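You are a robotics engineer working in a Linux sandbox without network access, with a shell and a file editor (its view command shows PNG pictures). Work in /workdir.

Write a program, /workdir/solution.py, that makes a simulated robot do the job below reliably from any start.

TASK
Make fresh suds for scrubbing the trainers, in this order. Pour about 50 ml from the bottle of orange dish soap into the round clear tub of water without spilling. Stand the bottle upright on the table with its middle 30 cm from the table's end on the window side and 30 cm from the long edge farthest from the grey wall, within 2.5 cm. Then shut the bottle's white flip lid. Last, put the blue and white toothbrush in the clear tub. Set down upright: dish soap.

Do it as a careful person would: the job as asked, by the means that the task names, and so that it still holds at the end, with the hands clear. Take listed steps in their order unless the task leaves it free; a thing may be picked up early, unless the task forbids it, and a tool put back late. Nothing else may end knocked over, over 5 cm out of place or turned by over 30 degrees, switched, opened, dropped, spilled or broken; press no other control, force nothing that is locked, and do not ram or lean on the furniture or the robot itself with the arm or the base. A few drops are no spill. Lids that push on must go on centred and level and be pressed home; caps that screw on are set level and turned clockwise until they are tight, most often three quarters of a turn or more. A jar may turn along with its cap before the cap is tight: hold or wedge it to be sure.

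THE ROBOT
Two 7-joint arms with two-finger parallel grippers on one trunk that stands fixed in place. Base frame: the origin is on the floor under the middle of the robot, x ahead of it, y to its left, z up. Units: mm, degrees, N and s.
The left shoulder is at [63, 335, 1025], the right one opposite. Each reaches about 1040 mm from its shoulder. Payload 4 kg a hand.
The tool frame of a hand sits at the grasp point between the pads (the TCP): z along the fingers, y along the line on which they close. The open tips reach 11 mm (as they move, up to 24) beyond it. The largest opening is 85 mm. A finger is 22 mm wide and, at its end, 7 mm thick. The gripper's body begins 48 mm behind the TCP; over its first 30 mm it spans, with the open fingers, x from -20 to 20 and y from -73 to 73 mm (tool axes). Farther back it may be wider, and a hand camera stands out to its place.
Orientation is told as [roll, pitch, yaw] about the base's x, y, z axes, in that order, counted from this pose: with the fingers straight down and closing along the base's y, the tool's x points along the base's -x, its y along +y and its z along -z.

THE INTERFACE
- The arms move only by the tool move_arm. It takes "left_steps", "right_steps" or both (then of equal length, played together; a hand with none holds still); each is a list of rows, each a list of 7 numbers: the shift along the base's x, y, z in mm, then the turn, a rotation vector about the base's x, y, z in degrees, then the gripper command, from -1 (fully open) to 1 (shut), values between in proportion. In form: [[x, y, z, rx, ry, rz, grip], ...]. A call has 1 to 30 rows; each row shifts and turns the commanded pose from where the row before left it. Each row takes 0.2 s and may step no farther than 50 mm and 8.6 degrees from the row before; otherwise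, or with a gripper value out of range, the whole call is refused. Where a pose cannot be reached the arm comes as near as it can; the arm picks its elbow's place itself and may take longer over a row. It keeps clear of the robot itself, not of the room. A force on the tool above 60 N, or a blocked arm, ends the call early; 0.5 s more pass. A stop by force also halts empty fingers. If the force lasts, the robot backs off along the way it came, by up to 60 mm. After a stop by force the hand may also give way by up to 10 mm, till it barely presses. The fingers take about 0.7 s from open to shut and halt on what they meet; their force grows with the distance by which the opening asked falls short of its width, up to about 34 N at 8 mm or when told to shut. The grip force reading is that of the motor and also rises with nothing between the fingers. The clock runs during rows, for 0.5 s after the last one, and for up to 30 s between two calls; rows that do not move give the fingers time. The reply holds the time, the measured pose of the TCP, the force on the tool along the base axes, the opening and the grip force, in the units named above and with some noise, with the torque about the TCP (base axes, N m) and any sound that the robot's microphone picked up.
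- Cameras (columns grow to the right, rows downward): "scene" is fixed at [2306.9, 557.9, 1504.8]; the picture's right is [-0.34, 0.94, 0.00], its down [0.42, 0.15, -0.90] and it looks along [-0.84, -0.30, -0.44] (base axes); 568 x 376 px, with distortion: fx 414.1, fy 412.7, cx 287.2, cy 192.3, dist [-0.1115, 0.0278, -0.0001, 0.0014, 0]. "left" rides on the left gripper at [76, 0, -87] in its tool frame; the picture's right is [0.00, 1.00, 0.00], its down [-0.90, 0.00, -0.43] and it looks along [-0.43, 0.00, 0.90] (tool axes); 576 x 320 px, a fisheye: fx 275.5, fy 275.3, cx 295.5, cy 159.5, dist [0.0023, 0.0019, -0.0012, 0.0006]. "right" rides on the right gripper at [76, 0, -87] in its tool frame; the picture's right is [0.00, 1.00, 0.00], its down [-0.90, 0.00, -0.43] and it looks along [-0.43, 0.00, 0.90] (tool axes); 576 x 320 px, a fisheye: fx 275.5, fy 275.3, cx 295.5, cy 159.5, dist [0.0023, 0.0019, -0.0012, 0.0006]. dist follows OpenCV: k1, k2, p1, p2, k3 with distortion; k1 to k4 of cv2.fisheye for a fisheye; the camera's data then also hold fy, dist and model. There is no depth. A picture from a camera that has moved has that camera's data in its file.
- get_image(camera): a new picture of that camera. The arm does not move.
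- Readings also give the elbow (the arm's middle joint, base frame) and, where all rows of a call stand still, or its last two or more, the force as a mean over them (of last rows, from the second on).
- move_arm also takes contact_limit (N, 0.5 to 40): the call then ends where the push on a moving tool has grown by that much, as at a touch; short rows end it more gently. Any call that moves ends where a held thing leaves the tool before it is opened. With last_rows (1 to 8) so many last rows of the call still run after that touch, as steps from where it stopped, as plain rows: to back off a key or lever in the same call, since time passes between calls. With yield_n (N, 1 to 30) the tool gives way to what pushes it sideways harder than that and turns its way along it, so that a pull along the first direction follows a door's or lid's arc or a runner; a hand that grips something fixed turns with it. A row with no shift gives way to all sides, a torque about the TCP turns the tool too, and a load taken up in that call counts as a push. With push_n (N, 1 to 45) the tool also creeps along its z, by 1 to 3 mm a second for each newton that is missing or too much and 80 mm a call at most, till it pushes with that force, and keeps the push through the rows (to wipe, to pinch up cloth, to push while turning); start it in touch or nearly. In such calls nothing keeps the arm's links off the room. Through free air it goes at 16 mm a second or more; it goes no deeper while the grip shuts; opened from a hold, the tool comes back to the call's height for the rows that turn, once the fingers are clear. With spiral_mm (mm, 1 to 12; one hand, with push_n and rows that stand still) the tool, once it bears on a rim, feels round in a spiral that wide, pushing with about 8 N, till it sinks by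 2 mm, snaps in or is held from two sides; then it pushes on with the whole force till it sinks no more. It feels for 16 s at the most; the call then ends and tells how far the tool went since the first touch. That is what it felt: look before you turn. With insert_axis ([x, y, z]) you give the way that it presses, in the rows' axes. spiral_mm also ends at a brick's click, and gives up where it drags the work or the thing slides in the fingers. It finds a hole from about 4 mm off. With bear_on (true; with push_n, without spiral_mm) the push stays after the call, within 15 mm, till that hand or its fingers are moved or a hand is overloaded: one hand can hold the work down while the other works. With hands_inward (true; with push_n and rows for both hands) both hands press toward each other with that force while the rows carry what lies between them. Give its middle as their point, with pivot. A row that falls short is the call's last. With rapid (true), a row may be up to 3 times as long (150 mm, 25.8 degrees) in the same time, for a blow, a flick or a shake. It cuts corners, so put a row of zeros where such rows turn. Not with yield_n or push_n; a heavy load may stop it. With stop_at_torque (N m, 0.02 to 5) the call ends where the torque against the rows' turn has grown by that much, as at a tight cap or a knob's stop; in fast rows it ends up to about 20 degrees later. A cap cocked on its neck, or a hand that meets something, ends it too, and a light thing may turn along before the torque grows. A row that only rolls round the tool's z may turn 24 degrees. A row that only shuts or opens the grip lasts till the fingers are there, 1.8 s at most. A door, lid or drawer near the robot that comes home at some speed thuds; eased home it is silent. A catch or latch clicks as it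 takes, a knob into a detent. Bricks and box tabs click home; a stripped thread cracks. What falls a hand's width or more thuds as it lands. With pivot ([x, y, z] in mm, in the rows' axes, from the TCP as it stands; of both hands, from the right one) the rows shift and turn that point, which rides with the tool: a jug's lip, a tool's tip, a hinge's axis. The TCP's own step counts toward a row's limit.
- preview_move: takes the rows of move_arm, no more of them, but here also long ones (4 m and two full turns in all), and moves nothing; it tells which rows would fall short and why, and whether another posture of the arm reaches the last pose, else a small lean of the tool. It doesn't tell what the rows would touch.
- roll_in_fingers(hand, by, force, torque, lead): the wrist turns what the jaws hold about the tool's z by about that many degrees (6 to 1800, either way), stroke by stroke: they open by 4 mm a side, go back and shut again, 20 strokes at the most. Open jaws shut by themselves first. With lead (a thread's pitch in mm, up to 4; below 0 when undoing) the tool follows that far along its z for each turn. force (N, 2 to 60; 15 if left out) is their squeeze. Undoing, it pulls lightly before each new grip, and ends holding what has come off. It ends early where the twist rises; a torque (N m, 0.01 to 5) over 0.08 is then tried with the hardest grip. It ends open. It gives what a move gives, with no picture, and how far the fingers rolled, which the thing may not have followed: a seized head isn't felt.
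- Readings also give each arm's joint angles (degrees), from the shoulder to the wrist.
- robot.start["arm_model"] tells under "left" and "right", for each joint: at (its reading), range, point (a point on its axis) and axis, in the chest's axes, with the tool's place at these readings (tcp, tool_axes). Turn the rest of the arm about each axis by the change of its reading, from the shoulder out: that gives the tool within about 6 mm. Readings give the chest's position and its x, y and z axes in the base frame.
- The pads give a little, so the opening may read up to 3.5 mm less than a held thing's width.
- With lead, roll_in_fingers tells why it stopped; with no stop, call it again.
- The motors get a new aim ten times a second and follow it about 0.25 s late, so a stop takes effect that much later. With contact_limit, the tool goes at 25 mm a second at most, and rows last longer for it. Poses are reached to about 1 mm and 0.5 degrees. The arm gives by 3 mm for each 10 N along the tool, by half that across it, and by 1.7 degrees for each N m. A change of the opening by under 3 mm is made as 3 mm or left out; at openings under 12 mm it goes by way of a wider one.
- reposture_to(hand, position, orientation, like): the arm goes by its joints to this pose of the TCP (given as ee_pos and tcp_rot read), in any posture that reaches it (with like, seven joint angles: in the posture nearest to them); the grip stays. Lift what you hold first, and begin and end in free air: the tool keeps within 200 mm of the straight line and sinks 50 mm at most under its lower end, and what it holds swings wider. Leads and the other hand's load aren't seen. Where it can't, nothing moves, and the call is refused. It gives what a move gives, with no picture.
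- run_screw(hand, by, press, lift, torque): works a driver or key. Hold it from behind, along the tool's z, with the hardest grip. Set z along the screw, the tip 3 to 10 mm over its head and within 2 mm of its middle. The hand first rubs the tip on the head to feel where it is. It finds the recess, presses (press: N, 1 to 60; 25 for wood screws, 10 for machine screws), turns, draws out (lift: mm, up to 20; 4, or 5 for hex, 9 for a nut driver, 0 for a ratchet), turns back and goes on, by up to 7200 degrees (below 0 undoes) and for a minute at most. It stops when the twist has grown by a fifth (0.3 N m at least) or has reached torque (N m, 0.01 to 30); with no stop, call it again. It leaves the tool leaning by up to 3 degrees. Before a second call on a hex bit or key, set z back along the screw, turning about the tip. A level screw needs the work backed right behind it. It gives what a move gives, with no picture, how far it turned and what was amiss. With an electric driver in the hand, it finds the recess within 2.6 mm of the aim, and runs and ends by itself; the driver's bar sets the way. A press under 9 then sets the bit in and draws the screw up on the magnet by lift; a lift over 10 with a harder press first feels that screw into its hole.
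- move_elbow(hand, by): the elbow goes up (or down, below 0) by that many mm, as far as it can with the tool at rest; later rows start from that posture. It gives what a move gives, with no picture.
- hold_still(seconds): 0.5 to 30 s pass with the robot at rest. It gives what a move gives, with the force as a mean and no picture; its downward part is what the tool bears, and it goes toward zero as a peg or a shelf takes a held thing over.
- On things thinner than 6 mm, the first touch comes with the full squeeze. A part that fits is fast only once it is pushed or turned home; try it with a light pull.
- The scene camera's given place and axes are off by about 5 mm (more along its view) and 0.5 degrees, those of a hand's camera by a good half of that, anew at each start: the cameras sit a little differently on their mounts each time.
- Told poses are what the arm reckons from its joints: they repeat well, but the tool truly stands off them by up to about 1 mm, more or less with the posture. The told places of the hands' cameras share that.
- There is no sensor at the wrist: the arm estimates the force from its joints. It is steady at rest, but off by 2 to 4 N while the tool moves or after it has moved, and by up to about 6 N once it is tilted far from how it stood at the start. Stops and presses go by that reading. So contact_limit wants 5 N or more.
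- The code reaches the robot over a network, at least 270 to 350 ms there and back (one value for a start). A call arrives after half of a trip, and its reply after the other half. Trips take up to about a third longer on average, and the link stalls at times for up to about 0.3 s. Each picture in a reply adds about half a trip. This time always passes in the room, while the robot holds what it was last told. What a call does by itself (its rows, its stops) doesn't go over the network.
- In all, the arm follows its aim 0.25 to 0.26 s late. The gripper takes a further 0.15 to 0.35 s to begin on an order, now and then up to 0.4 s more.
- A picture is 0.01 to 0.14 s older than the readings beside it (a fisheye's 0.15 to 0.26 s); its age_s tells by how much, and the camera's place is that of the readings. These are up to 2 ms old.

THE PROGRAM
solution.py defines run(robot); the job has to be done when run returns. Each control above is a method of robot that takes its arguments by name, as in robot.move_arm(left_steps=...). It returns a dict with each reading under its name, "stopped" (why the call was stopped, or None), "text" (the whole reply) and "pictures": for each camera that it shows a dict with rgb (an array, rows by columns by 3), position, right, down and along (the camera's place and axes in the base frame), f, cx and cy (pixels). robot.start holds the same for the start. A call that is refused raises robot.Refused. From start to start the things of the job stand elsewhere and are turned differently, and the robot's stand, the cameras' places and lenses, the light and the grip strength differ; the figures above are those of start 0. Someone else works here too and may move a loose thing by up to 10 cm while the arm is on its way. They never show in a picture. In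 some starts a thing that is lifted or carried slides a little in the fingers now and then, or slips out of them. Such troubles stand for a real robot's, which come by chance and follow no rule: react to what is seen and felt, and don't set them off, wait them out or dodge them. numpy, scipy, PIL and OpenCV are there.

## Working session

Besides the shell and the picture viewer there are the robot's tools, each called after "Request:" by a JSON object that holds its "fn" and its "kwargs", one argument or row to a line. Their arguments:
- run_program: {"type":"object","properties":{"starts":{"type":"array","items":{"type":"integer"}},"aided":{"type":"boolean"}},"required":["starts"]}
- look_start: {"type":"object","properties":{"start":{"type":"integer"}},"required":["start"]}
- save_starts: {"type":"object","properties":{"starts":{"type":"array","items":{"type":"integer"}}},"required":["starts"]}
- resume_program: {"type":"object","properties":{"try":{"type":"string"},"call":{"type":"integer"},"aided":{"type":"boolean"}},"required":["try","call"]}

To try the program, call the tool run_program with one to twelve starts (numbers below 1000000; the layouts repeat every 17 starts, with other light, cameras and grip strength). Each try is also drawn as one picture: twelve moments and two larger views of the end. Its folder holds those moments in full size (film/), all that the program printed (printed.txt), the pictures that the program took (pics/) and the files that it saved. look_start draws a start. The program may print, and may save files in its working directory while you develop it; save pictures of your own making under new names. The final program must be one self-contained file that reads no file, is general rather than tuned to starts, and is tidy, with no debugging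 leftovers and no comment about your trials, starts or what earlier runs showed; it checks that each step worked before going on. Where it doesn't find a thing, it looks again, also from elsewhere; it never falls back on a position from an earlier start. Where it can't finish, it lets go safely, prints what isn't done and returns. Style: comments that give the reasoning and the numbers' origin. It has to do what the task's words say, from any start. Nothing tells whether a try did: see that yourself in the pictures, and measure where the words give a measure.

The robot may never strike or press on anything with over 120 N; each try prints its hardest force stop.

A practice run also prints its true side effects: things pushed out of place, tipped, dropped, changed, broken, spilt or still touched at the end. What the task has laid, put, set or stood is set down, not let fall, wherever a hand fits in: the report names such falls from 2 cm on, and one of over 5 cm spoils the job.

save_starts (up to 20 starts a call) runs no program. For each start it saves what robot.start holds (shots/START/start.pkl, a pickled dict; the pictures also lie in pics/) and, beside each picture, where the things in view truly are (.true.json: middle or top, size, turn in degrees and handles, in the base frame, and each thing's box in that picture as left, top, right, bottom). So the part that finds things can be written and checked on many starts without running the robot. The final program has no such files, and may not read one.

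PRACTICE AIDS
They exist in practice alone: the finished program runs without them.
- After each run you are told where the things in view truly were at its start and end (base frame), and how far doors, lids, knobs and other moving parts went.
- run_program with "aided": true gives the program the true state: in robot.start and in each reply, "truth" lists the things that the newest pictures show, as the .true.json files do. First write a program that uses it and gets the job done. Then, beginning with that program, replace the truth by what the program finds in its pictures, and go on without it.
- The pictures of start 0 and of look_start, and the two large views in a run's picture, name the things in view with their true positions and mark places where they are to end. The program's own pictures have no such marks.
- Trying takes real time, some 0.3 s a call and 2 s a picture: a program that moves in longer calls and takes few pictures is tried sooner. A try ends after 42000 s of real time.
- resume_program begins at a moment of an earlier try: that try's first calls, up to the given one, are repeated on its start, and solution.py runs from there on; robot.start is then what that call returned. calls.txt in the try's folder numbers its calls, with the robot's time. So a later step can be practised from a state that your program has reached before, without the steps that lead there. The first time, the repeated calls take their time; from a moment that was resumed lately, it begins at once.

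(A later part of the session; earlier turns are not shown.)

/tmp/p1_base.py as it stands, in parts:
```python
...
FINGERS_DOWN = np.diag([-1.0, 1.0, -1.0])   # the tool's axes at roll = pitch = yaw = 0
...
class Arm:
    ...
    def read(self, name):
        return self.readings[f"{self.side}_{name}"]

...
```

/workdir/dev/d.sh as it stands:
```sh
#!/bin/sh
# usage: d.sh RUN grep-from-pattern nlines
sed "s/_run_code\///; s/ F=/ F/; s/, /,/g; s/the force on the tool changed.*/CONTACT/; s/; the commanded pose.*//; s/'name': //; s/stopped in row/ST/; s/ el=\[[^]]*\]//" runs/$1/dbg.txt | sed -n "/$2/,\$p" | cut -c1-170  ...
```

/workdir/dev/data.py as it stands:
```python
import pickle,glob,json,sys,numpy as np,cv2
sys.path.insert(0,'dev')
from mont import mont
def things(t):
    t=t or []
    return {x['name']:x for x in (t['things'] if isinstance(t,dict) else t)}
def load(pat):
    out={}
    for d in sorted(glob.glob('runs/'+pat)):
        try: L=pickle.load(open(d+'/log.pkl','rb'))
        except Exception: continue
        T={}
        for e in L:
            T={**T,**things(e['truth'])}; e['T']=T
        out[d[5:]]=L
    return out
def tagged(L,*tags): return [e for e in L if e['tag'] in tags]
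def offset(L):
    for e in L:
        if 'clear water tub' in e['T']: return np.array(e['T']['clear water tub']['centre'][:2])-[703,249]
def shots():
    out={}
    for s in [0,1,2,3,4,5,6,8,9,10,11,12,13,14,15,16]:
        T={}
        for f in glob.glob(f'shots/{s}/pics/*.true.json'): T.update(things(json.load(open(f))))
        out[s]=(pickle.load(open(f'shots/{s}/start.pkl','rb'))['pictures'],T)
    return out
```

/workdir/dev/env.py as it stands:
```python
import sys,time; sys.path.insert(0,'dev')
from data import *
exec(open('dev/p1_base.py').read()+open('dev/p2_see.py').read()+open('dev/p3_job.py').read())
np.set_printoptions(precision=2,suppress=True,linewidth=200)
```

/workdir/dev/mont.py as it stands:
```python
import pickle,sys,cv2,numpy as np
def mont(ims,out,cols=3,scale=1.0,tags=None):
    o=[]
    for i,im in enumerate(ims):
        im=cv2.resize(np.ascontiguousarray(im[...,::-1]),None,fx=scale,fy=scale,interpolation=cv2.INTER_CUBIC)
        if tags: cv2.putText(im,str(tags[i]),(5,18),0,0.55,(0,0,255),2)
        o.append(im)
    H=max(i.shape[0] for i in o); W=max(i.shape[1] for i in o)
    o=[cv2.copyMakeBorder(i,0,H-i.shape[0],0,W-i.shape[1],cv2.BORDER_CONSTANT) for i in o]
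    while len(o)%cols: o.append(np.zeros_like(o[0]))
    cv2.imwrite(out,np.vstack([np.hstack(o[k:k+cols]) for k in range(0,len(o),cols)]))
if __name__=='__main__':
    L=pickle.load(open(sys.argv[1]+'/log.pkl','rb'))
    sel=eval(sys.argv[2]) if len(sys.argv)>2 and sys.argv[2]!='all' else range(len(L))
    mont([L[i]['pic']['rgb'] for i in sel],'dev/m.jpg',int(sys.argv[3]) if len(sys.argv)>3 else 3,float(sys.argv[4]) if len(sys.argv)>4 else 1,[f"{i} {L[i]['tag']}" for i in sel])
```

Request:
{"fn": "run_program", "kwargs": {
  "starts": [0,3,9,18,31,33],
  "aided": true
}}

```text
start 0: the program ran to its end; ended at 306 s after 125 calls; force stops 0; side effects: none; picture: runs/015_start0/film.png
truly, at the start (base frame, mm): dish soap bottle middle [612.0, -36.0, 843.0], turned -72.0 degrees; clear water tub middle [703.0, 249.0, 748.0], turned -180.0 degrees; shoe washing table top [997.0, -15.0, 720.0], turned -180.0 degrees; dish soap flip lid middle [619.0, -57.0, 987.0], turned to 88.0 degrees (shut 0.0, open 150.0); blue toothbrush middle [575.0, 210.0, 728.0], turned -52.0 degrees; water sprayer trigger middle [569.0, 148.0, 908.0], turned to -0.0 degrees (shut 0.0, open 24.0); red brush pot middle [532.0, -168.0, 763.0], turned -180.0 degrees; green brush pot middle [632.0, -150.0, 763.0], turned -180.0 degrees; clear water sprayer middle [576.0, 108.0, 837.0], turned -80.0 degrees
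truly, at the end (base frame, mm): dish soap bottle middle [788.0, -196.0, 843.0], turned -135.0 degrees; clear water tub middle [703.0, 249.0, 748.0], turned 180.0 degrees; shoe washing table top [997.0, -15.0, 720.0], turned -180.0 degrees; dish soap flip lid middle [788.0, -196.0, 973.0], turned to -0.0 degrees (shut 0.0, open 150.0); blue toothbrush middle [688.0, 277.0, 769.0], turned -59.0 degrees; water sprayer trigger middle [569.0, 148.0, 908.0], turned to -0.0 degrees (shut 0.0, open 24.0); green brush pot middle [632.0, -150.0, 763.0], turned -180.0 degrees; red brush pot middle [532.0, -168.0, 763.0], turned -180.0 degrees; clear water sprayer middle [576.0, 108.0, 837.0], turned -80.0 degrees; yellow soap tub middle [751.0, 69.0, 764.0], turned -163.0 degrees; beige shoelace middle [604.0, 339.0, 723.0]; beige shoelace middle [598.0, 345.0, 722.0]
truly, parts that move: dish soap flip lid turns from 0 (shut) to 150 (open) degrees: 88 at the start, -0 to 88.3 on the way, -0 at the end; water sprayer trigger turns from 0 (shut) to 24 (open) degrees: -0 at the start, -0 to -0 on the way, -0 at the end; white right trainer tongue turns from 0 (shut) to 150 (open) degrees: 150 at the start, 150 to 150 on the way, 150 at the end
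The level has sunk by 14.8 mm: 49 ml are poured.
Done: pouring the soap.
Done: standing the bottle.
Done: shutting the lid.
Done: putting the toothbrush in the tub.

start 3: the program ran to its end; ended at 321 s after 126 calls; force stops 0; side effects: none; picture: runs/015_start3/film.png
truly, at the start (base frame, mm): dish soap bottle middle [633.0, 23.0, 843.0], turned -72.0 degrees; clear water tub middle [803.0, 299.0, 748.0], turned 180.0 degrees; dish soap flip lid middle [640.0, 2.0, 987.0], turned to 88.0 degrees (shut 0.0, open 150.0); blue toothbrush middle [656.0, 460.0, 728.0], turned 41.0 degrees; water sprayer trigger middle [669.0, 198.0, 908.0], turned to -0.0 degrees (shut 0.0, open 24.0); red brush pot middle [632.0, -118.0, 763.0], turned 180.0 degrees; clear water sprayer middle [676.0, 158.0, 837.0], turned -80.0 degrees
truly, at the end (base frame, mm): dish soap bottle middle [892.0, -146.0, 843.0], turned -135.0 degrees; clear water tub middle [805.0, 299.0, 748.0], turned 180.0 degrees; shoe washing table top [1097.0, 35.0, 720.0], turned 180.0 degrees; dish soap flip lid middle [892.0, -146.0, 973.0], turned to -0.0 degrees (shut 0.0, open 150.0); blue toothbrush middle [824.0, 327.0, 768.0], turned -131.0 degrees; green brush pot middle [732.0, -100.0, 763.0], turned 180.0 degrees; water sprayer trigger middle [669.0, 198.0, 908.0], turned to -0.0 degrees (shut 0.0, open 24.0); red brush pot middle [632.0, -118.0, 763.0], turned 180.0 degrees; clear water sprayer middle [676.0, 158.0, 837.0], turned -80.0 degrees; yellow soap tub middle [851.0, 119.0, 764.0], turned -163.0 degrees; beige shoelace middle [702.0, 389.0, 723.0]; beige shoelace middle [696.0, 395.0, 722.0]
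truly, parts that move: dish soap flip lid turns from 0 (shut) to 150 (open) degrees: 88 at the start, -0 to 88.3 on the way, -0 at the end; water sprayer trigger turns from 0 (shut) to 24 (open) degrees: -0 at the start, -0 to -0 on the way, -0 at the end; white right trainer tongue turns from 0 (shut) to 150 (open) degrees: 150 at the start, 150 to 150 on the way, 150 at the end
The level has sunk by 14.1 mm: 46 ml are poured.
Done: pouring the soap.
Done: standing the bottle.
Done: shutting the lid.
Done: putting the toothbrush in the tub.

start 9: the program ran to its end; ended at 334 s after 136 calls; force stops 0; side effects: none; picture: runs/015_start9/film.png
truly, at the start (base frame, mm): dish soap bottle middle [599.0, 72.0, 843.0], turned -72.0 degrees; clear water tub middle [703.0, 349.0, 748.0], turned 180.0 degrees; shoe washing table top [997.0, 85.0, 720.0], turned 180.0 degrees; dish soap flip lid middle [606.0, 51.0, 987.0], turned to 88.0 degrees (shut 0.0, open 150.0); blue toothbrush middle [546.0, 356.0, 728.0], turned 127.0 degrees; water sprayer trigger middle [569.0, 248.0, 908.0], turned to -0.0 degrees (shut 0.0, open 24.0); clear water sprayer middle [576.0, 208.0, 837.0], turned -80.0 degrees; red brush pot middle [532.0, -68.0, 763.0], turned 180.0 degrees; green brush pot middle [632.0, -50.0, 763.0], turned 180.0 degrees
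truly, at the end (base frame, mm): dish soap bottle middle [794.0, -96.0, 843.0], turned -135.0 degrees; clear water tub middle [703.0, 349.0, 748.0], turned -180.0 degrees; shoe washing table top [997.0, 85.0, 720.0], turned 180.0 degrees; dish soap flip lid middle [794.0, -96.0, 973.0], turned to -0.0 degrees (shut 0.0, open 150.0); blue toothbrush middle [699.0, 383.0, 765.0], turned -79.0 degrees; water sprayer trigger middle [569.0, 248.0, 908.0], turned to -0.0 degrees (shut 0.0, open 24.0); green brush pot middle [632.0, -50.0, 763.0], turned 180.0 degrees; red brush pot middle [532.0, -68.0, 763.0], turned 180.0 degrees; clear water sprayer middle [576.0, 208.0, 837.0], turned -80.0 degrees; yellow soap tub middle [751.0, 169.0, 764.0], turned -163.0 degrees; beige shoelace middle [604.0, 439.0, 723.0]; beige shoelace middle [598.0, 444.0, 722.0]
truly, parts that move: dish soap flip lid turns from 0 (shut) to 150 (open) degrees: 88 at the start, -0 to 88.3 on the way, -0 at the end; water sprayer trigger turns from 0 (shut) to 24 (open) degrees: -0 at the start, -0 to -0 on the way, -0 at the end; white right trainer tongue turns from 0 (shut) to 150 (open) degrees: 150 at the start, 150 to 150 on the way, 150 at the end
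The level has sunk by 14.6 mm: 48 ml are poured.
Done: pouring the soap.
Done: standing the bottle.
Done: shutting the lid.
Once more: the left hand ended 194 mm off its aim (stopped in row 6 (left hand): the held thing left the tool; the commanded pose is now the measured one).
Done: putting the toothbrush in the tub.

start 18: the program ran to its end; ended at 310 s after 124 calls; force stops 0; side effects: none; picture: runs/015_start18/film.png
truly, at the start (base frame, mm): dish soap bottle middle [796.0, -109.0, 843.0], turned -72.0 degrees; clear water tub middle [703.0, 249.0, 748.0], turned 180.0 degrees; shoe washing table top [997.0, -15.0, 720.0], turned 180.0 degrees; dish soap flip lid middle [803.0, -130.0, 987.0], turned to 88.0 degrees (shut 0.0, open 150.0); blue toothbrush middle [504.0, 265.0, 728.0], turned -92.0 degrees; water sprayer trigger middle [569.0, 148.0, 908.0], turned to -0.0 degrees (shut 0.0, open 24.0); clear water sprayer middle [576.0, 108.0, 837.0], turned -80.0 degrees
truly, at the end (base frame, mm): dish soap bottle middle [802.0, -198.0, 843.0], turned -137.0 degrees; clear water tub middle [700.0, 253.0, 748.0], turned -180.0 degrees; shoe washing table top [997.0, -15.0, 720.0], turned 180.0 degrees; dish soap flip lid middle [802.0, -198.0, 973.0], turned to -0.0 degrees (shut 0.0, open 150.0); blue toothbrush middle [677.0, 277.0, 775.0], turned -42.0 degrees; water sprayer trigger middle [569.0, 148.0, 908.0], turned to -0.0 degrees (shut 0.0, open 24.0); green brush pot middle [632.0, -150.0, 763.0], turned 180.0 degrees; red brush pot middle [532.0, -168.0, 763.0], turned 180.0 degrees; clear water sprayer middle [576.0, 108.0, 837.0], turned -80.0 degrees; yellow soap tub middle [751.0, 69.0, 764.0], turned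 -163.0 degrees; beige shoelace middle [604.0, 339.0, 723.0]; beige shoelace middle [598.0, 344.0, 722.0]
truly, parts that move: dish soap flip lid turns from 0 (shut) to 150 (open) degrees: 88 at the start, -0 to 88.4 on the way, -0 at the end; water sprayer trigger turns from 0 (shut) to 24 (open) degrees: -0 at the start, -0 to -0 on the way, -0 at the end; white left trainer tongue turns from 0 (shut) to 150 (open) degrees: 45.8 at the start, 45.8 to 45.8 on the way, 45.8 at the end; white right trainer tongue turns from 0 (shut) to 150 (open) degrees: 150 at the start, 150 to 150 on the way, 150 at the end
The level has sunk by 14.3 mm: 47 ml are poured.
Done: pouring the soap.
Done: standing the bottle.
Done: shutting the lid.
Done: putting the toothbrush in the tub.

start 31: the program ran to its end; ended at 310 s after 125 calls; force stops 0; side effects: none; picture: runs/015_start31/film.png
truly, at the start (base frame, mm): dish soap bottle middle [705.0, -79.0, 843.0], turned -72.0 degrees; clear water tub middle [803.0, 199.0, 748.0], turned 180.0 degrees; shoe washing table top [1097.0, -65.0, 720.0], turned 180.0 degrees; dish soap flip lid middle [712.0, -100.0, 987.0], turned to 88.0 degrees (shut 0.0, open 150.0); blue toothbrush middle [667.0, 226.0, 730.0], turned 88.0 degrees; water sprayer trigger middle [669.0, 98.0, 908.0], turned to -0.0 degrees (shut 0.0, open 24.0)
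truly, at the end (base frame, mm): dish soap bottle middle [891.0, -252.0, 843.0], turned -135.0 degrees; clear water tub middle [803.0, 199.0, 748.0], turned 180.0 degrees; shoe washing table top [1097.0, -65.0, 720.0], turned 180.0 degrees; dish soap flip lid middle [891.0, -252.0, 973.0], turned to -0.0 degrees (shut 0.0, open 150.0); blue toothbrush middle [825.0, 223.0, 768.0], turned -129.0 degrees; green brush pot middle [732.0, -200.0, 763.0], turned 180.0 degrees; red brush pot middle [632.0, -218.0, 763.0], turned 180.0 degrees; water sprayer trigger middle [669.0, 98.0, 908.0], turned to -0.0 degrees (shut 0.0, open 24.0); clear water sprayer middle [676.0, 58.0, 837.0], turned -80.0 degrees; yellow soap tub middle [851.0, 19.0, 764.0], turned -163.0 degrees; beige shoelace middle [701.0, 287.0, 723.0]; beige shoelace middle [699.0, 294.0, 722.0]
truly, parts that move: dish soap flip lid turns from 0 (shut) to 150 (open) degrees: 88 at the start, -0 to 88.3 on the way, -0 at the end; water sprayer trigger turns from 0 (shut) to 24 (open) degrees: -0 at the start, -0 to -0 on the way, -0 at the end; white right trainer tongue turns from 0 (shut) to 150 (open) degrees: 150 at the start, 150 to 150 on the way, 150 at the end
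The level has sunk by 14.5 mm: 48 ml are poured.
Done: pouring the soap.
Done: standing the bottle.
Done: shutting the lid.
Done: putting the toothbrush in the tub.

start 33: the program ran to its end; ended at 248 s after 103 calls; force stops 0; side effects: none; picture: runs/015_start33/film.png
truly, at the start (base frame, mm): dish soap bottle middle [661.0, -76.0, 843.0], turned -72.0 degrees; clear water tub middle [753.0, 199.0, 748.0], turned 180.0 degrees; shoe washing table top [1047.0, -65.0, 720.0], turned 180.0 degrees; dish soap flip lid middle [668.0, -97.0, 987.0], turned to 88.0 degrees (shut 0.0, open 150.0); blue toothbrush middle [608.0, 222.0, 730.0], turned -94.0 degrees; water sprayer trigger middle [619.0, 98.0, 908.0], turned to -0.0 degrees (shut 0.0, open 24.0); clear water sprayer middle [626.0, 58.0, 837.0], turned -80.0 degrees
truly, at the end (base frame, mm): dish soap bottle middle [839.0, -248.0, 843.0], turned -135.0 degrees; clear water tub middle [756.0, 200.0, 748.0], turned 180.0 degrees; shoe washing table top [1047.0, -65.0, 720.0], turned 180.0 degrees; dish soap flip lid middle [839.0, -248.0, 973.0], turned to -0.0 degrees (shut 0.0, open 150.0); blue toothbrush middle [776.0, 225.0, 769.0], turned -140.0 degrees; green brush pot middle [682.0, -200.0, 763.0], turned 180.0 degrees; red brush pot middle [582.0, -218.0, 763.0], turned 180.0 degrees; water sprayer trigger middle [619.0, 98.0, 908.0], turned to -0.0 degrees (shut 0.0, open 24.0); clear water sprayer middle [626.0, 58.0, 837.0], turned -80.0 degrees; yellow soap tub middle [801.0, 19.0, 764.0], turned -163.0 degrees; beige shoelace middle [648.0, 289.0, 723.0]; beige shoelace middle [647.0, 296.0, 722.0]
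truly, parts that move: dish soap flip lid turns from 0 (shut) to 150 (open) degrees: 88 at the start, -0 to 88.2 on the way, -0 at the end; water sprayer trigger turns from 0 (shut) to 24 (open) degrees: -0 at the start, -0 to -0 on the way, -0 at the end; white right trainer tongue turns from 0 (shut) to 150 (open) degrees: 150 at the start, 150 to 150 on the way, 150 at the end
The level has sunk by 15.7 mm: 52 ml are poured.
Done: pouring the soap.
Done: standing the bottle.
Done: shutting the lid.
Done: putting the toothbrush in the tub.
```

```bash
cd /workdir; for s in 0 3 9 18 31 33; do echo "== $s"; grep -E "LEVEL|PULSE|find_tub" runs/015_start$s/dbg.txt | sed 's/np.float64//g; s/\([0-9]\.[0-9][0-9]\)[0-9]*/\1/g' | cut -c1-130; tail -1 runs/015_start$s/dbg.txt | cut -c1-10; grep -o '^#[0-9]* \[[0-9]*\]' runs/015_start$s/dbg.txt | tail -1; done; sh dev/d.sh 015_start0 'plan_pour' 16 | sed 's/pour_soap\///' 
```

```text
== 0
   > find_tub [703.8 250.8 720. ] fit [0.8]
LEVEL 93.99 Hold(height=104.82, deep=-0.98, askew=0.0, dip=11.15)
   > find_tub [695.7 245.6 720. ] fit [0.65]
PULSE (92.52, 5.21, 7) Hold(height=104.82, deep=-0.98, askew=0.0, dip=11.15)
LEVEL8 81.85
LEVEL17 82.02
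LEVEL 81.74 Hold(height=104.63, deep=-1.00, askew=0.0, dip=11.10)
   > find_tub [695.1 246.9 720. ] fit [0.71]
PULSE (93.79, 7.02, 0) Hold(height=104.63, deep=-1.00, askew=0.0, dip=11.10)
LEVEL8 79.43
LEVEL17 78.79
LEVEL 79.17 Hold(height=104.90, deep=-0.64, askew=0.0, dip=11.10)
   > find_tub [694.2 246.7 720. ] fit [0.73]
   > find_tub [702.9 250.  720. ] fit [0.91]
   > find_tub [694.6 246.5 720. ] fit [0.65]
   > find_
#125 [1606]
== 3
   > find_tub [800.4 296.7 720. ] fit [0.87]
LEVEL 122.11 Hold(height=101.77, deep=-4.17, askew=0.0, dip=11.69)
   > find_tub [799.7 299.  720. ] fit [0.62]
PULSE (89.59, 5.21, 7) Hold(height=101.77, deep=-4.17, askew=0.0, dip=11.69)
LEVEL8 111.95
LEVEL17 112.17
LEVEL 111.49 Hold(height=115.14, deep=-0.29, askew=0.0, dip=16.10)
   > find_tub [799.6 299.1 720. ] fit [0.57]
PULSE (90.70, 5.50, 1) Hold(height=115.14, deep=-0.29, askew=0.0, dip=16.10)
LEVEL8 108.04
LEVEL17 108.35
LEVEL 107.99 Hold(height=124.27, deep=3.68, askew=0.0, dip=20.31)
   > find_tub [799.7 299.1 720. ] fit [0.54]
   > find_tub [801.1 297.1 720. ] fit [0.83]
   > find_tub [800.1 298.8 720. ] fit [0.53]
   > find_
#126 [2074]
== 9
   > find_tub [701.7 349.5 720. ] fit [0.8]
LEVEL 107.05 Hold(height=101.40, deep=-5.47, askew=0.0, dip=11.78)
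   > find_tub [703.9 349.9 720. ] fit [0.58]
PULSE (91.16, 5.21, 7) Hold(height=101.40, deep=-5.47, askew=0.0, dip=11.78)
LEVEL8 95.38
LEVEL17 95.90
LEVEL 95.49 Hold(height=113.55, deep=-1.20, askew=0.0, dip=15.91)
   > find_tub [703.7 350.1 720. ] fit [0.49]
PULSE (92.36, 3.53, 1) Hold(height=113.55, deep=-1.20, askew=0.0, dip=15.91)
LEVEL8 92.44
LEVEL17 92.37
LEVEL 92.42 Hold(height=119.40, deep=0.46, askew=0.0, dip=17.75)
   > find_tub [706.3 354.6 720. ] fit [0.54]
   > find_tub [702.4 349.8 720. ] fit [0.84]
   > find_tub [702.2 349.8 720. ] fit [0.84]
   > find_tub [706.1 353.9 720. ] fit [0.57]
   > find_
#136 [1666]
== 18
   > find_tub [705.8 251.  720. ] fit [0.66]
LEVEL 113.98 Hold(height=98.80, deep=-7.56, askew=0.0, dip=11.22)
   > find_tub [703.8 251.  720. ] fit [0.59]
PULSE (90.44, 5.21, 7) Hold(height=98.80, deep=-7.56, askew=0.0, dip=11.22)
LEVEL8 102.06
LEVEL17 101.45
LEVEL 102.01 Hold(height=99.17, deep=-7.47, askew=0.0, dip=11.49)
   > find_tub [704.7 251.7 720. ] fit [0.5]
PULSE (91.69, 8.4, 0) Hold(height=99.17, deep=-7.47, askew=0.0, dip=11.49)
LEVEL8 99.59
LEVEL17 100.05
LEVEL 99.63 Hold(height=98.35, deep=-7.86, askew=0.0, dip=10.81)
   > find_tub [705.6 253.8 720. ] fit [0.6]
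   > find_tub [706.9 250.8 720. ] fit [0.64]
   > find_tub [707.3 255.7 720. ] fit [0.58]
   > find_
#124 [2005]
== 31
   > find_tub [801.4 200.1 720. ] fit [0.81]
LEVEL 115.69 Hold(height=106.35, deep=-0.82, askew=0.0, dip=9.28)
   > find_tub [800.5 193.9 720. ] fit [0.63]
PULSE (90.26, 5.21, 7) Hold(height=106.35, deep=-0.82, askew=0.0, dip=9.28)
LEVEL8 104.53
LEVEL17 105.22
LEVEL 104.68 Hold(height=105.99, deep=-0.73, askew=0.0, dip=9.63)
   > find_tub [800.5 194.9 720. ] fit [0.54]
PULSE (91.41, 4.65, 1) Hold(height=105.99, deep=-0.73, askew=0.0, dip=9.63)
LEVEL8 101.22
LEVEL17 101.62
LEVEL 101.21 Hold(height=105.89, deep=-0.39, askew=0.0, dip=10.16)
   > find_tub [801.  194.6 720. ] fit [0.49]
   > find_tub [803.8 200.1 720. ] fit [0.7]
   > find_tub [800.9 194.5 720. ] fit [0.49]
   > find_
#125 [1529]
== 33
   > find_tub [748.4 197.6 720. ] fit [0.81]
LEVEL 95.16 Hold(height=103.80, deep=-1.02, askew=0.0, dip=10.93)
   > find_tub [748.5 194.9 720. ] fit [0.64]
PULSE (92.40, 5.21, 7) Hold(height=103.80, deep=-1.02, askew=0.0, dip=10.93)
LEVEL8 79.56
LEVEL17 79.51
LEVEL 79.46 Hold(height=108.21, deep=1.93, askew=0.0, dip=13.42)
   > find_tub [749.1 195.9 720. ] fit [0.5]
   > find_tub [749.9 197.7 720. ] fit [0.79]
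   > find_tub [749.1 196.  720. ] fit [0.51]
   > find_
#103 [1474]
   > plan_pour -30 fit []
#32 [109] t=73.6 pour_once/move 10 left p=[779.8,382.5,1110.5] F[-1.2,-0.3,-4.5]  w=54.0 q=[-19,37,9,91,74,-60,-53]  
#33 [111] t=74.7 pour_once/move 1 left p=[780.2,384.7,1109.4] F[-1.3,-1.1,-4.7]  w=54.0 q=[-19,37,9,91,74,-59,-53]  
#34 [120] t=79.1 pour_once/move 18 left p=[780.2,384.5,894.7] F[0.0,-2.9,-4.0]  w=54.0 q=[-8,64,18,102,36,-84,48]  
#35 [125] t=81.3 pour_once/watch_tub/search/move 7 right p=[599.3,27.0,1067.3] F[0.1,-0.4,-2.7]  w=85.1 q=[-24,42,-58,104,95,-16,-47]  
#36 [127] PIC 11 right pour_once/watch_tub/search/look
   > find_tub [695.7 245.6 720. ] fit [0.65]
   > plan_pulse (92.52449225866872,5.214337651232762,7) fit []
PULSE (92.52449225866872,5.214337651232762,7) Hold(height=104.82611742834715,deep=-0.9867119625242816,askew=0.0,dip=11.157104933807869)
#37 [185] t=84.8 pour_once/_pl/pulse/move 10 left p=[780.0,384.4,894.3] F[0.7,-2.9,-1.5]  w=54.0 q=[-5,67,22,102,31,-90,64]  
#38 [233] t=87.1 pour_once/_pl/pulse/wait hold_still right p=[598.9,27.2,1067.6] F[0.7,-0.4,-2.8] [0.71,-0.43,-2.77] w=85.1 q=[-24,42,-58,104,95,-16,-47]  
#39 [649] t=90.5 pour_once/_pl/pulse 12 left p=[780.3,385.1,895.1] F[-0.7,-1.7,-3.8]  w=54.0 q=[-7,65,20,103,33,-86,56]  
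#40 [712] t=92.8 pour_once/_pl/pulse/wait hold_still right p=[598.9,27.2,1067.6] F[0.6,-0.5,-2.7] [0.72,-0.41,-2.76] w=85.1 q=[-24,42,-58,104,95,-16,-47]  
#41 [714] PIC 12 right afterpulse
#42 [748] t=99.0 pour_once/move 20 left p=[779.8,384.7,1108.6] F[-1.3,-2.3,-3.3]  w=54.0 q=[-19,37,8,91,74,-60,-52]  
#43 [753] t=101.3 _ms/measure/move 7 right p=[606.3,3.4,1070.1] F[-0.3,-0.7,-4.9]  w=85.1 q=[-30,71,-61,101,93,-43,-16]  
```

```bash
cd /workdir && python3 - <<'E'
import sys; sys.path.insert(0,'dev')
from data import *
D=load('015*')
ims=[];tags=[]
for n,L in D.items():
    for i,e in enumerate(L):
        if e['tag']=='afterpulse': ims.append(e['pic']['rgb']); tags.append(f'{n[-2:]} {i}')
mont(ims,'dev/m.jpg',3,0.85,tags)
E
```

```text
(no output)
```

View /workdir/dev/m.jpg

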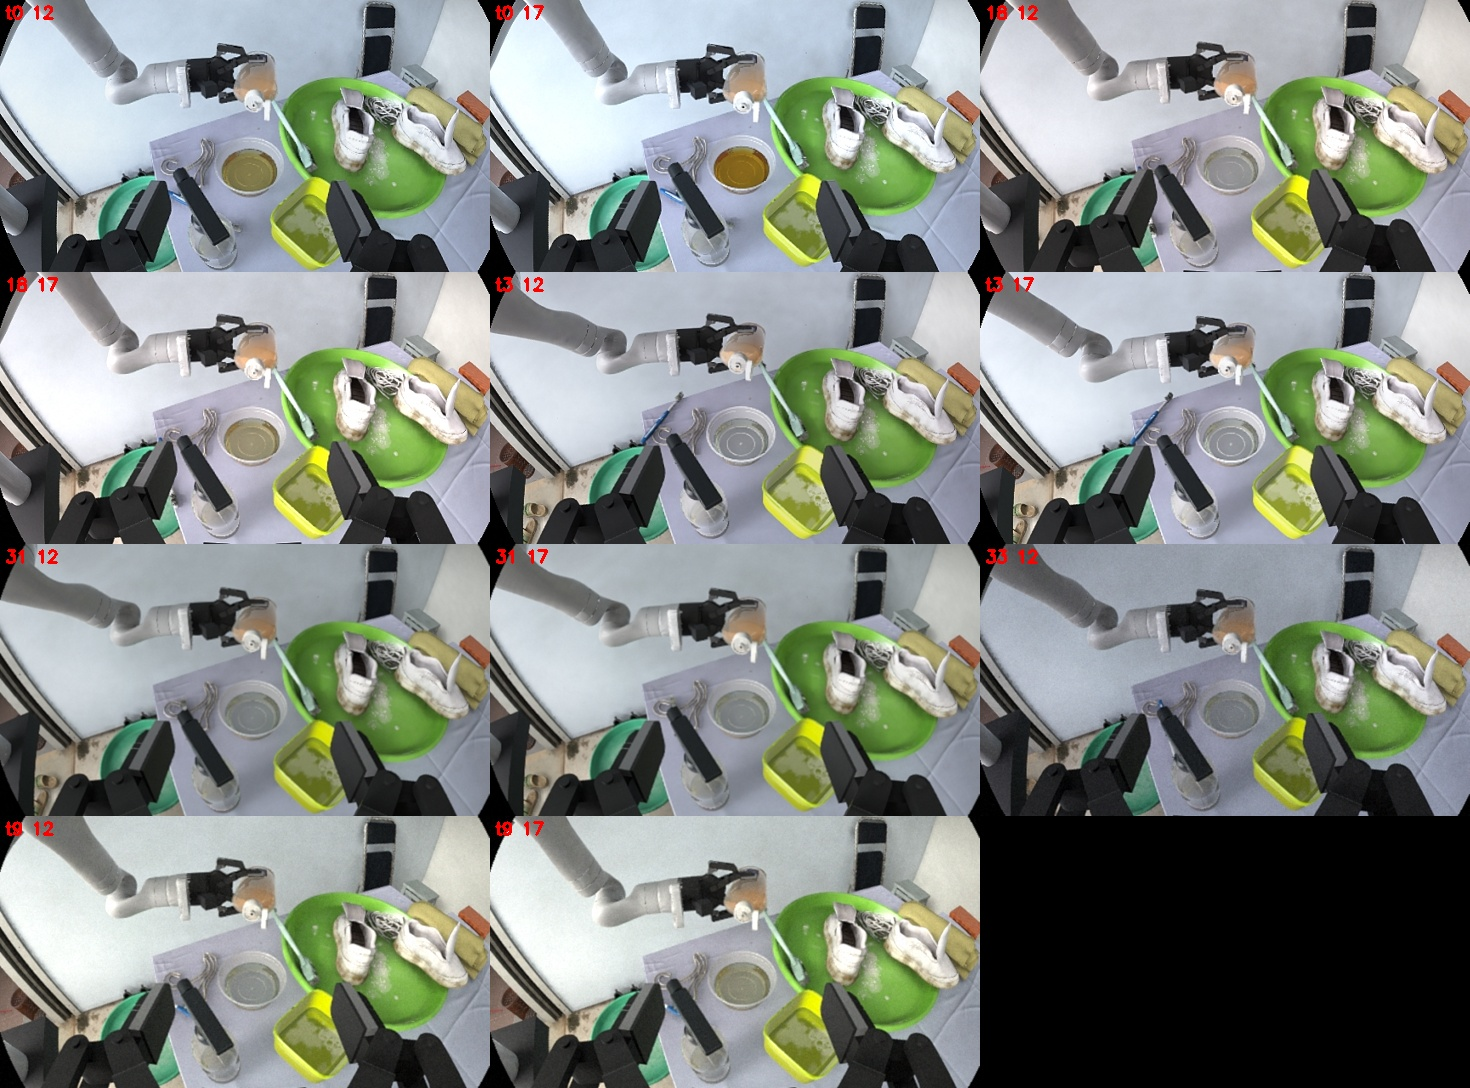

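```bash
cd /workdir && for s in 0 3 9 18 31 33; do echo "== $s"; grep -E "/pulse" runs/015_start$s/dbg.txt | sed 's/pour_soap\///; s/pour_once\/_pl\///; s/ F=.* q=/ q=/; s/ el=.*//' | grep -v hold_still | head -3| cut -c1-130;  grep -E "/pulse" runs/015_start$s/dbg.txt | head -5 | grep -o 't=[0-9.]*' | tr '\n' ' '; echo; done; python3 - <<'E'
exec(open('dev/env.py').read())
for n,L in load('015*').items():
    for e in L:
        if e['tag']=='afterpulse':
            b=e['T']['dish soap bottle']; l=e['T']['dish soap flip lid']; t=e['T']['clear water tub']['centre']
            R=Rotation.from_euler('xyz',e['state']['left_tcp_rot'],degrees=True).as_matrix()@FINGERS_DOWN
            toolt=np.degrees(np.arccos(-R[2,1]))
            print(n,{k:v for k,v in b.items() if k in('centre','yaw','tilt')},l.get('axis'),l.get('pivot'),t,'tool roll',round(90-toolt,1),round(toolt,1))
E
```

```text
== 0
#37 [185] t=84.8 pulse/move 10 left p=[780.0, 384.4, 894.3] q=[-5, 67, 22, 102, 31, -90, 64]
#39 [649] t=90.5 pulse 12 left p=[780.3, 385.1, 895.1] q=[-7, 65, 20, 103, 33, -86, 56]
#59 [892] t=144.5 pulse/move 10 left p=[772.1, 379.5, 894.1] q=[-5, 67, 22, 104, 30, -92, 67]
t=84.8 t=87.1 t=90.5 t=92.8 t=144.5 
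== 3
#36 [180] t=87.2 pulse/move 9 left p=[875.2, 435.3, 894.7] q=[-7, 73, 27, 79, 32, -77, 47]
#38 [687] t=92.9 pulse 12 left p=[875.5, 435.8, 895.1] q=[-8, 71, 25, 79, 35, -74, 38]
#58 [922] t=148.9 pulse/move 9 left p=[871.9, 423.2, 894.3] q=[-16, 69, 5, 84, 34, -68, 67]
t=87.2 t=89.5 t=92.9 t=95.2 t=148.9 
== 9
#36 [167] t=85.0 pulse/move 9 left p=[775.8, 489.1, 895.1] q=[-15, 69, 26, 94, 39, -91, 56]
#38 [612] t=90.6 pulse 12 left p=[775.3, 489.3, 895.3] q=[-16, 67, 24, 95, 42, -88, 48]
#58 [918] t=144.4 pulse/move 10 left p=[775.6, 476.6, 894.9] q=[-22, 65, 9, 98, 41, -82, 71]
t=85.0 t=87.4 t=90.6 t=92.9 t=144.4 
== 18
#36 [188] t=85.8 pulse/move 9 left p=[780.0, 393.8, 894.1] q=[-4, 68, 25, 102, 30, -91, 59]
#38 [649] t=91.5 pulse 12 left p=[779.7, 394.3, 895.0] q=[-6, 66, 23, 102, 34, -87, 51]
#58 [892] t=145.6 pulse/move 9 left p=[777.0, 392.8, 894.5] q=[-8, 66, 19, 102, 33, -88, 66]
t=85.8 t=88.2 t=91.5 t=93.8 t=145.6 
== 31
#36 [171] t=84.9 pulse/move 9 left p=[877.5, 332.2, 895.3] q=[6, 72, 31, 84, 23, -77, 48]
#38 [601] t=90.6 pulse 12 left p=[877.5, 332.7, 895.3] q=[4, 71, 28, 84, 26, -75, 41]
#58 [827] t=144.0 pulse/move 9 left p=[876.4, 326.9, 894.4] q=[2, 71, 23, 85, 26, -75, 56]
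t=84.9 t=87.2 t=90.6 t=92.9 t=144.0 
== 33
#36 [160] t=84.7 pulse/move 10 left p=[825.3, 332.7, 894.6] q=[6, 70, 29, 96, 22, -85, 57]
#38 [673] t=91.0 pulse 12 left p=[825.1, 332.5, 894.4] q=[4, 68, 27, 97, 24, -82, 49]
t=84.7 t=87.0 t=91.0 t=93.3 
015_start0 {'centre': [773.0, 361.0, 901.0], 'yaw': -29.0, 'tilt': 79} [0.09, 0.17, 0.98] [730.0, 245.0, 925.0] [703.0, 249.0, 748.0] tool roll 78.5 11.5
015_start0 {'centre': [765.0, 357.0, 901.0], 'yaw': -29.0, 'tilt': 80} [0.08, 0.16, 0.98] [721.0, 240.0, 923.0] [703.0, 249.0, 748.0] tool roll 79.6 10.4
015_start18 {'centre': [774.0, 367.0, 900.0], 'yaw': -29.0, 'tilt': 77} [0.16, 0.18, 0.97] [732.0, 252.0, 928.0] [703.0, 249.0, 748.0] tool roll 76.6 13.4
015_start18 {'centre': [772.0, 366.0, 898.0], 'yaw': -29.0, 'tilt': 78} [0.14, 0.16, 0.98] [730.0, 250.0, 924.0] [703.0, 249.0, 748.0] tool roll 77.9 12.1
015_start3 {'centre': [871.0, 423.0, 900.0], 'yaw': -32.0, 'tilt': 75} [0.12, 0.22, 0.97] [822.0, 311.0, 931.0] [803.0, 299.0, 748.0] tool roll 75.5 14.5
015_start3 {'centre': [870.0, 420.0, 898.0], 'yaw': -32.0, 'tilt': 77} [0.11, 0.2, 0.97] [820.0, 308.0, 927.0] [803.0, 299.0, 748.0] tool roll 76.8 13.2
015_start31 {'centre': [867.0, 313.0, 901.0], 'yaw': -31.0, 'tilt': 76} [0.13, 0.21, 0.97] [821.0, 200.0, 932.0] [803.0, 199.0, 748.0] tool roll 76.3 13.7
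015_start31 {'centre': [865.0, 307.0, 900.0], 'yaw': -30.0, 'tilt': 77} [0.12, 0.19, 0.97] [820.0, 193.0, 928.0] [803.0, 199.0, 748.0] tool roll 77.4 12.6
015_start33 {'centre': [820.0, 312.0, 898.0], 'yaw': -30.0, 'tilt': 78} [0.1, 0.18, 0.98] [774.0, 197.0, 923.0] [753.0, 199.0, 748.0] tool roll 78.5 11.5
015_start9 {'centre': [770.0, 469.0, 900.0], 'yaw': -30.0, 'tilt': 77} [0.12, 0.18, 0.97] [726.0, 354.0, 928.0] [703.0, 349.0, 748.0] tool roll 77.2 12.8
015_start9 {'centre': [775.0, 472.0, 895.0], 'yaw': -30.0, 'tilt': 78} [0.09, 0.18, 0.98] [730.0, 357.0, 921.0] [703.0, 349.0, 748.0] tool roll 78.2 11.8
```

```bash
cd /workdir && sed -n 36,41p runs/015_start33/calls.txt | cut -c1-600; sed -n 38,41p runs/015_start31/calls.txt | cut -c1-300; python3 - <<'E'
import re,glob,numpy as np,collections
ex=collections.defaultdict(list)
for f in sorted(glob.glob('runs/01[345]*/dbg.txt')):
    last=None
    for l in open(f):
        if not l.startswith('#'): continue
        m=re.match(r'#\d+ \[\d+\] t=([\d.]+) (\S+) (\S+) (left|right)',l)
        if not m: last=None; continue
        t=float(m[1]); who=m[2].split('/')
        if last is not None and m[3].isdigit() and 'feel' not in who and 'grip' not in who:
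            ex['/'.join(who[-2:])].append(round(t-last-0.2*int(m[3])-0.5,1))
        if last is not None and m[3]=='hold_still' and 'pulse' in who: ex['wait'].append(round(t-last-2.0,1))
        last=t
for k,v in ex.items(): print(k,len(v),np.percentile(v,[5,50,75,90,97,100]).round(1), v if len(v)<25 else '')
E
```

```text
36 84.7 s move_arm
37 87.0 s hold_still
38 91.0 s move_arm
39 93.3 s hold_still
40 93.7 s get_image
41 98.8 s move_arm
38 90.6 s move_arm
39 92.9 s hold_still
40 93.2 s get_image
41 98.2 s move_arm
survey/camera_forward 26 [0.8 1.3 1.4 1.4 1.5 1.5] 
search/move 149 [0.3 0.5 0.9 1.2 1.5 1.8] 
reposture/move 78 [0.3 0.4 0.4 0.4 0.5 1.1] 
fetch_bottle/move 69 [0.3 0.4 0.5 0.9 1.1 1.2] 
pass_bottle/move 145 [0.3 0.4 0.5 1.1 1.1 1.2] 
let_go/move 80 [0.3 0.3 0.4 0.5 0.9 1.2] 
measure/move 138 [0.3 0.4 0.5 0.8 1.1 1.3] 
pour_once/move 51 [0.3 0.4 0.5 1.1 1.2 1.2] 
take_bottle_back/move 26 [0.3 0.4 0.5 1.1 1.1 1.2] 
set_down/move 28 [0.4 1.1 1.1 1.1 1.2 1.2] 
press_lid/move 129 [0.3 0.4 0.6 1.1 1.2 1.7] 
move_brush/move 154 [0.3 0.4 0.4 0.5 1.1 1.2] 
wait 22 [0.3 0.3 0.3 0.4 0.4 0.4] [0.3, 0.3, 0.3, 0.3, 0.4, 0.3, 0.3, 0.3, 0.3, 0.3, 0.4, 0.3, 0.3, 0.3, 0.3, 0.4, 0.3, 0.3, 0.4, 0.3, 0.3, 0.3]
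_pl/pulse 11 [0.3 0.5 0.8 1.1 1.2 1.2] [0.5, 0.3, 0.4, 1.2, 0.5, 0.3, 0.5, 1.1, 1.1, 0.3, 0.4]
```

```bash
cd /workdir && python3 - <<'E'
import re,glob,numpy as np,collections
ex=collections.defaultdict(list)
for f in sorted(glob.glob('runs/01[2345]*/dbg.txt')):
    last=None; seq=collections.Counter()
    for l in open(f):
        if not l.startswith('#'): continue
        m=re.match(r'#\d+ \[\d+\] t=([\d.]+) (\S+) (\S+) (left|right) p=\[([\d.-]+), ([\d.-]+), ([\d.-]+)',l)
        if not m: last=None; continue
        t=float(m[1]); who=m[2].split('/')
        if last is not None and m[3].isdigit() and 'feel' not in who and 'grip' not in who and int(m[3])>1:
            k='/'.join(who[-2:])+m[4][0]; seq[k]+=1
            if who[-2] in('pass_bottle','let_go','take_bottle_back','set_down','measure','pour_once'): ex[k,seq[k]].append(round(t-last-0.2*int(m[3])-0.5,1))
        last=t
for k,v in sorted(ex.items()):
    if len(v)>=6: print(k,' '.join(str(int(x*10)) for x in v))
E
```

```text
('let_go/movel', 1) 4 11 4 5 5 3 12 3 4 3 4 3 5 3 5 3 6 4 3 3 11 3 3 11 5 4 5 4 3 3
('let_go/mover', 1) 3 4 3 5 4 4 3 3 4 3 4 4 4 3 3 3 3 3 3 4 4 5 3 3 3 3 3 3 3 3
('let_go/mover', 2) 3 3 3 4 5 3 4 5 4 3 3 3 3 3 3 4 4 3 3 3 4 4 4 3 3 3 4 4 4 3
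('measure/movel', 1) 3 4 3 3 11 11 3 11 4 11 5 3 3 11 3 4 4 5 5 4 6 12 5 4 5 5 12 6 4 13
('measure/movel', 2) 3 5 5 4 4 5 5 5 5 4 5 5 4 4 5
('measure/movel', 3) 4 11 6 6 6 6
('measure/mover', 1) 4 5 4 5 5 3 5 3 6 4 3 3 3 3 4 5 4 4 3 4 4 6 11 4 5 4 4 4 5 3
('measure/mover', 2) 3 5 4 6 3 4 3 4 3 4 5 4 3 4 3 7 5 5 4 4 4 5 4 4 3
('measure/mover', 3) 4 3 3 6 3 3
('pass_bottle/movel', 1) 11 11 4 11 11 11 5 10 12 4 11 4 5 5 11 5 11 3 11 10 4 12 5 5 10 3 11 11 4 11
('pass_bottle/movel', 2) 3 3 3 3 4 3 3 5 3 5 5 4 4 3 4 5 3 5 3 11 6 6 3 3 3 4 3 3 3 3
('pass_bottle/movel', 3) 7 5 7 5 7 5 5 5 4 5 10 4 5 8
('pass_bottle/mover', 1) 4 10 3 7 4 3 4 3 3 3 3 4 3 3 3 5 4 3 3 3 11 5 4 7 4 4 4 4 3 6
('pass_bottle/mover', 2) 3 5 4 5 5 3 3 3 5 4 5 4 3 4 3 3 3 3 3 3 5 11 12 3 3 4 4 4 3 5
('pass_bottle/mover', 3) 3 5 3 4 4 3 3 2 4 4 3 4 4 3 4 3 4 3 3 3 3 3 3 3 3 3 3 3 4 4
('pour_once/movel', 1) 3 11 4 3 6 5 12 3 3 3 5 5 11 5 5 5 4 6 3 3 12 4 3 4 3 5 11 4 4 3
('pour_once/movel', 2) 4 10 4 5 3 3
('pour_once/mover', 1) 3 5 3 6 6 3 3 3 4 4 3 5 3 5 4
('set_down/mover', 1) 11 3 11 11 5 5 3 11 11 11 10 10 11 11 12 11 11 10 12 11 12 11 11 10 10 11 11 11 4 11
('take_bottle_back/movel', 1) 11 4 3 11 12 3 3 3 4 11 3 5 3 3 10 11 3 4 4 3 4 4 4 4 5 5 11 4 3 5
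```

```bash
cd /workdir && for r in 015_start18 015_start3 015_start33 015_start9; do echo == $r; sh dev/d.sh $r 'plan_brush' 40 | grep -v "PIC\|find_tub\|find_bottle" | sed 's/ q=.*\]//; s/put_brush\///; s/retry\/move_brush\///' | cut -c1-230 | grep -B0 -A9 plan_brush | tail -10; done; python3 - <<'E'
import sys; sys.path.insert(0,'dev')
from data import *
D=load('015*')
ims=[];tags=[]
for n in ('015_start18','015_start9','015_start3'):
    L=D[n]
    for i in range(len(L)-4,len(L)-1):
        ims.append(L[i]['pic']['rgb']); tags.append(f'{n[-2:]} {i}')
mont(ims,'dev/m.jpg',3,0.9,tags)
E
```

```text
== 015_start18
   > plan_brush (([509.9,317.1,745.5]),([688. ,321.3,811.2]),([-0.,-0.,-1.]),([-0.1, 0.4,-0.9]),{95: 0.4861111111111111,110: 0.3125,125: 0.0763888888888889,140: 0.0034722
#110 [1422] t=281.9 move 21 left p=[510.2,318.0,835.3] F[-0.8,-2.4,0.0]  w=36.1  
   > find_brush Brush(tip=([503.5,177.4,727. ]),heading=-91.19359241022212) fit [0.78,0.79,0.79,0.59]
#112 [1427] t=284.8 move 6 left p=[506.7,316.6,760.9] F[0.6,-0.7,1.1]  w=36.1  
#113 [1428] t=286.1 move 2 left p=[507.0,317.0,745.1] F[1.3,-1.4,1.5]  w=36.1  
#114 [1431] t=287.8 grip 1 left p=[506.6,317.3,745.6] F[1.8,-0.1,1.0] [1.69,-0.14,0.79] w=12.8  
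#115 [1438] t=291.8 move 16 left p=[688.0,321.9,886.0] F[2.1,-1.3,-1.8]  w=12.8  
#117 [1471] t=295.4 move 10 left p=[687.7,320.1,810.7] F[2.1,-0.5,0.6]  w=12.8  
#118 [1503] t=296.9 grip 1 left p=[687.6,320.2,810.9] F[2.0,-0.3,0.5] [1.97,-0.39,0.62] w=25.5  
#119 [1599] t=299.1 move 7 left p=[696.5,291.7,874.1] F[0.8,-1.8,-3.2]  w=25.5  
== 015_start3
   > plan_brush (([608.9,414.1,745.5]),([818.9,382. ,817.3]),([ 0., 0.,-1.]),([ 0.4, 0.4,-0.9]),{95: 0.0,110: 0.1076388888888889,125: 0.1076388888888889,140: 0.0416666666
#110 [1509] t=286.0 move 15 left p=[608.8,414.6,834.8] F[0.4,-1.7,2.1]  w=37.0  
   > find_brush Brush(tip=([722.6,521.2,727. ]),heading=42.33626445257491) fit [0.72,0.74,0.74,0.54]
#112 [1514] t=288.8 move 6 left p=[607.8,415.8,760.6] F[-0.2,0.2,0.9]  w=37.0  
#113 [1517] t=290.2 move 2 left p=[607.1,415.9,746.1] F[0.0,0.2,2.7]  w=37.0  
#114 [1523] t=291.9 grip 1 left p=[607.0,415.3,747.3] F[-1.3,-0.5,3.6] [-0.76,-0.36,3.06] w=12.5  
#115 [1537] t=298.9 move 30 left p=[795.7,387.3,883.9] F[-1.0,-2.5,1.4]  w=12.5  
#116 [1540] t=300.5 move 4 left p=[819.8,383.1,890.0] F[-2.6,-1.3,0.1]  w=12.5  
#117 [1542] t=301.7 move 1 left p=[819.3,381.9,893.6] F[-0.4,-2.8,-1.5]  w=12.5  
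#119 [1585] t=305.2 move 10 left p=[818.5,382.5,816.9] F[-2.3,-2.5,1.8]  w=12.5  
== 015_start33
   > plan_brush (([608.4,253.8,745.5]),([779.7,249.2,804.4]),([-0.,-0.,-1.]),([ 0.2, 0.4,-0.9]),{95: 0.05555555555555555,110: 0.06597222222222222,125: 0.01736111111111111
#88 [941] t=219.8 move 20 left p=[608.4,253.3,834.9] F[0.3,0.4,0.3]  w=36.8  
   > find_brush Brush(tip=([603.4,130.6,727. ]),heading=-93.58350053732438) fit [0.72,0.8,0.8,0.54]
#90 [946] t=222.6 move 6 left p=[611.2,253.7,760.5] F[-0.7,-1.3,1.6]  w=36.8  
#91 [948] t=223.8 move 2 left p=[611.4,253.9,746.4] F[-1.6,-0.6,4.1]  w=36.8  
#92 [952] t=225.4 grip 1 left p=[612.7,253.9,747.7] F[0.1,-0.7,4.7] [-0.35,-0.69,4.49] w=12.8  
#93 [962] t=229.4 move 16 left p=[777.7,249.1,878.1] F[0.0,-0.8,-2.5]  w=12.8  
#94 [964] t=230.6 move 1 left p=[779.7,248.7,879.3] F[-0.5,0.3,-2.2]  w=12.8  
#96 [1036] t=234.1 move 10 left p=[779.7,249.6,804.0] F[1.0,-0.3,-0.7]  w=12.8  
#97 [1105] t=235.5 grip 1 left p=[779.8,249.7,804.1] F[1.2,-0.2,-1.1] [1.09,-0.21,-0.93] w=26.5  
== 015_start9
   > plan_brush (([552.4,354.6,745.5]),([702.2,382.5,791. ]),([-0., 0.,-1.]),([ 0. , 0.4,-0.9]),{95: 0.0,110: 0.0,125: 0.0,140: 0.0,155: 0.0}) fit []
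#122 [1492] t=304.1 move 15 left p=[552.7,355.1,835.3] F[0.4,0.7,2.4]  w=36.4  
   > find_brush Brush(tip=([481.3,414.1,727. ]),heading=139.76829416858212) fit [0.71,0.76,0.76,0.65]
#124 [1496] t=306.8 move 6 left p=[552.0,354.3,760.2] F[0.4,0.1,1.6]  w=36.4  
#125 [1497] t=308.1 move 2 left p=[552.1,354.3,746.2] F[1.0,0.2,-0.1]  w=36.4  
#126 [1499] t=309.7 grip 1 left p=[551.8,354.2,746.3] F[0.9,0.2,0.1] [0.89,0.25,0.0] w=9.6  
#127 [1511] t=316.5 move 30 left p=[702.0,382.7,865.0] F[-0.9,1.5,0.3]  w=9.6  
#129 [1556] t=320.4 move 10 left p=[702.1,382.8,791.0] F[-0.6,0.9,-0.9]  w=9.6  
#130 [1587] t=321.8 grip 1 left p=[702.1,383.0,791.3] F[-0.5,0.9,-0.8] [-0.53,0.9,-0.86] w=25.6  
#131 [1653] t=324.1 move 7 left p=[701.5,350.9,854.7] F[0.1,1.8,-0.5]  w=25.6  
```

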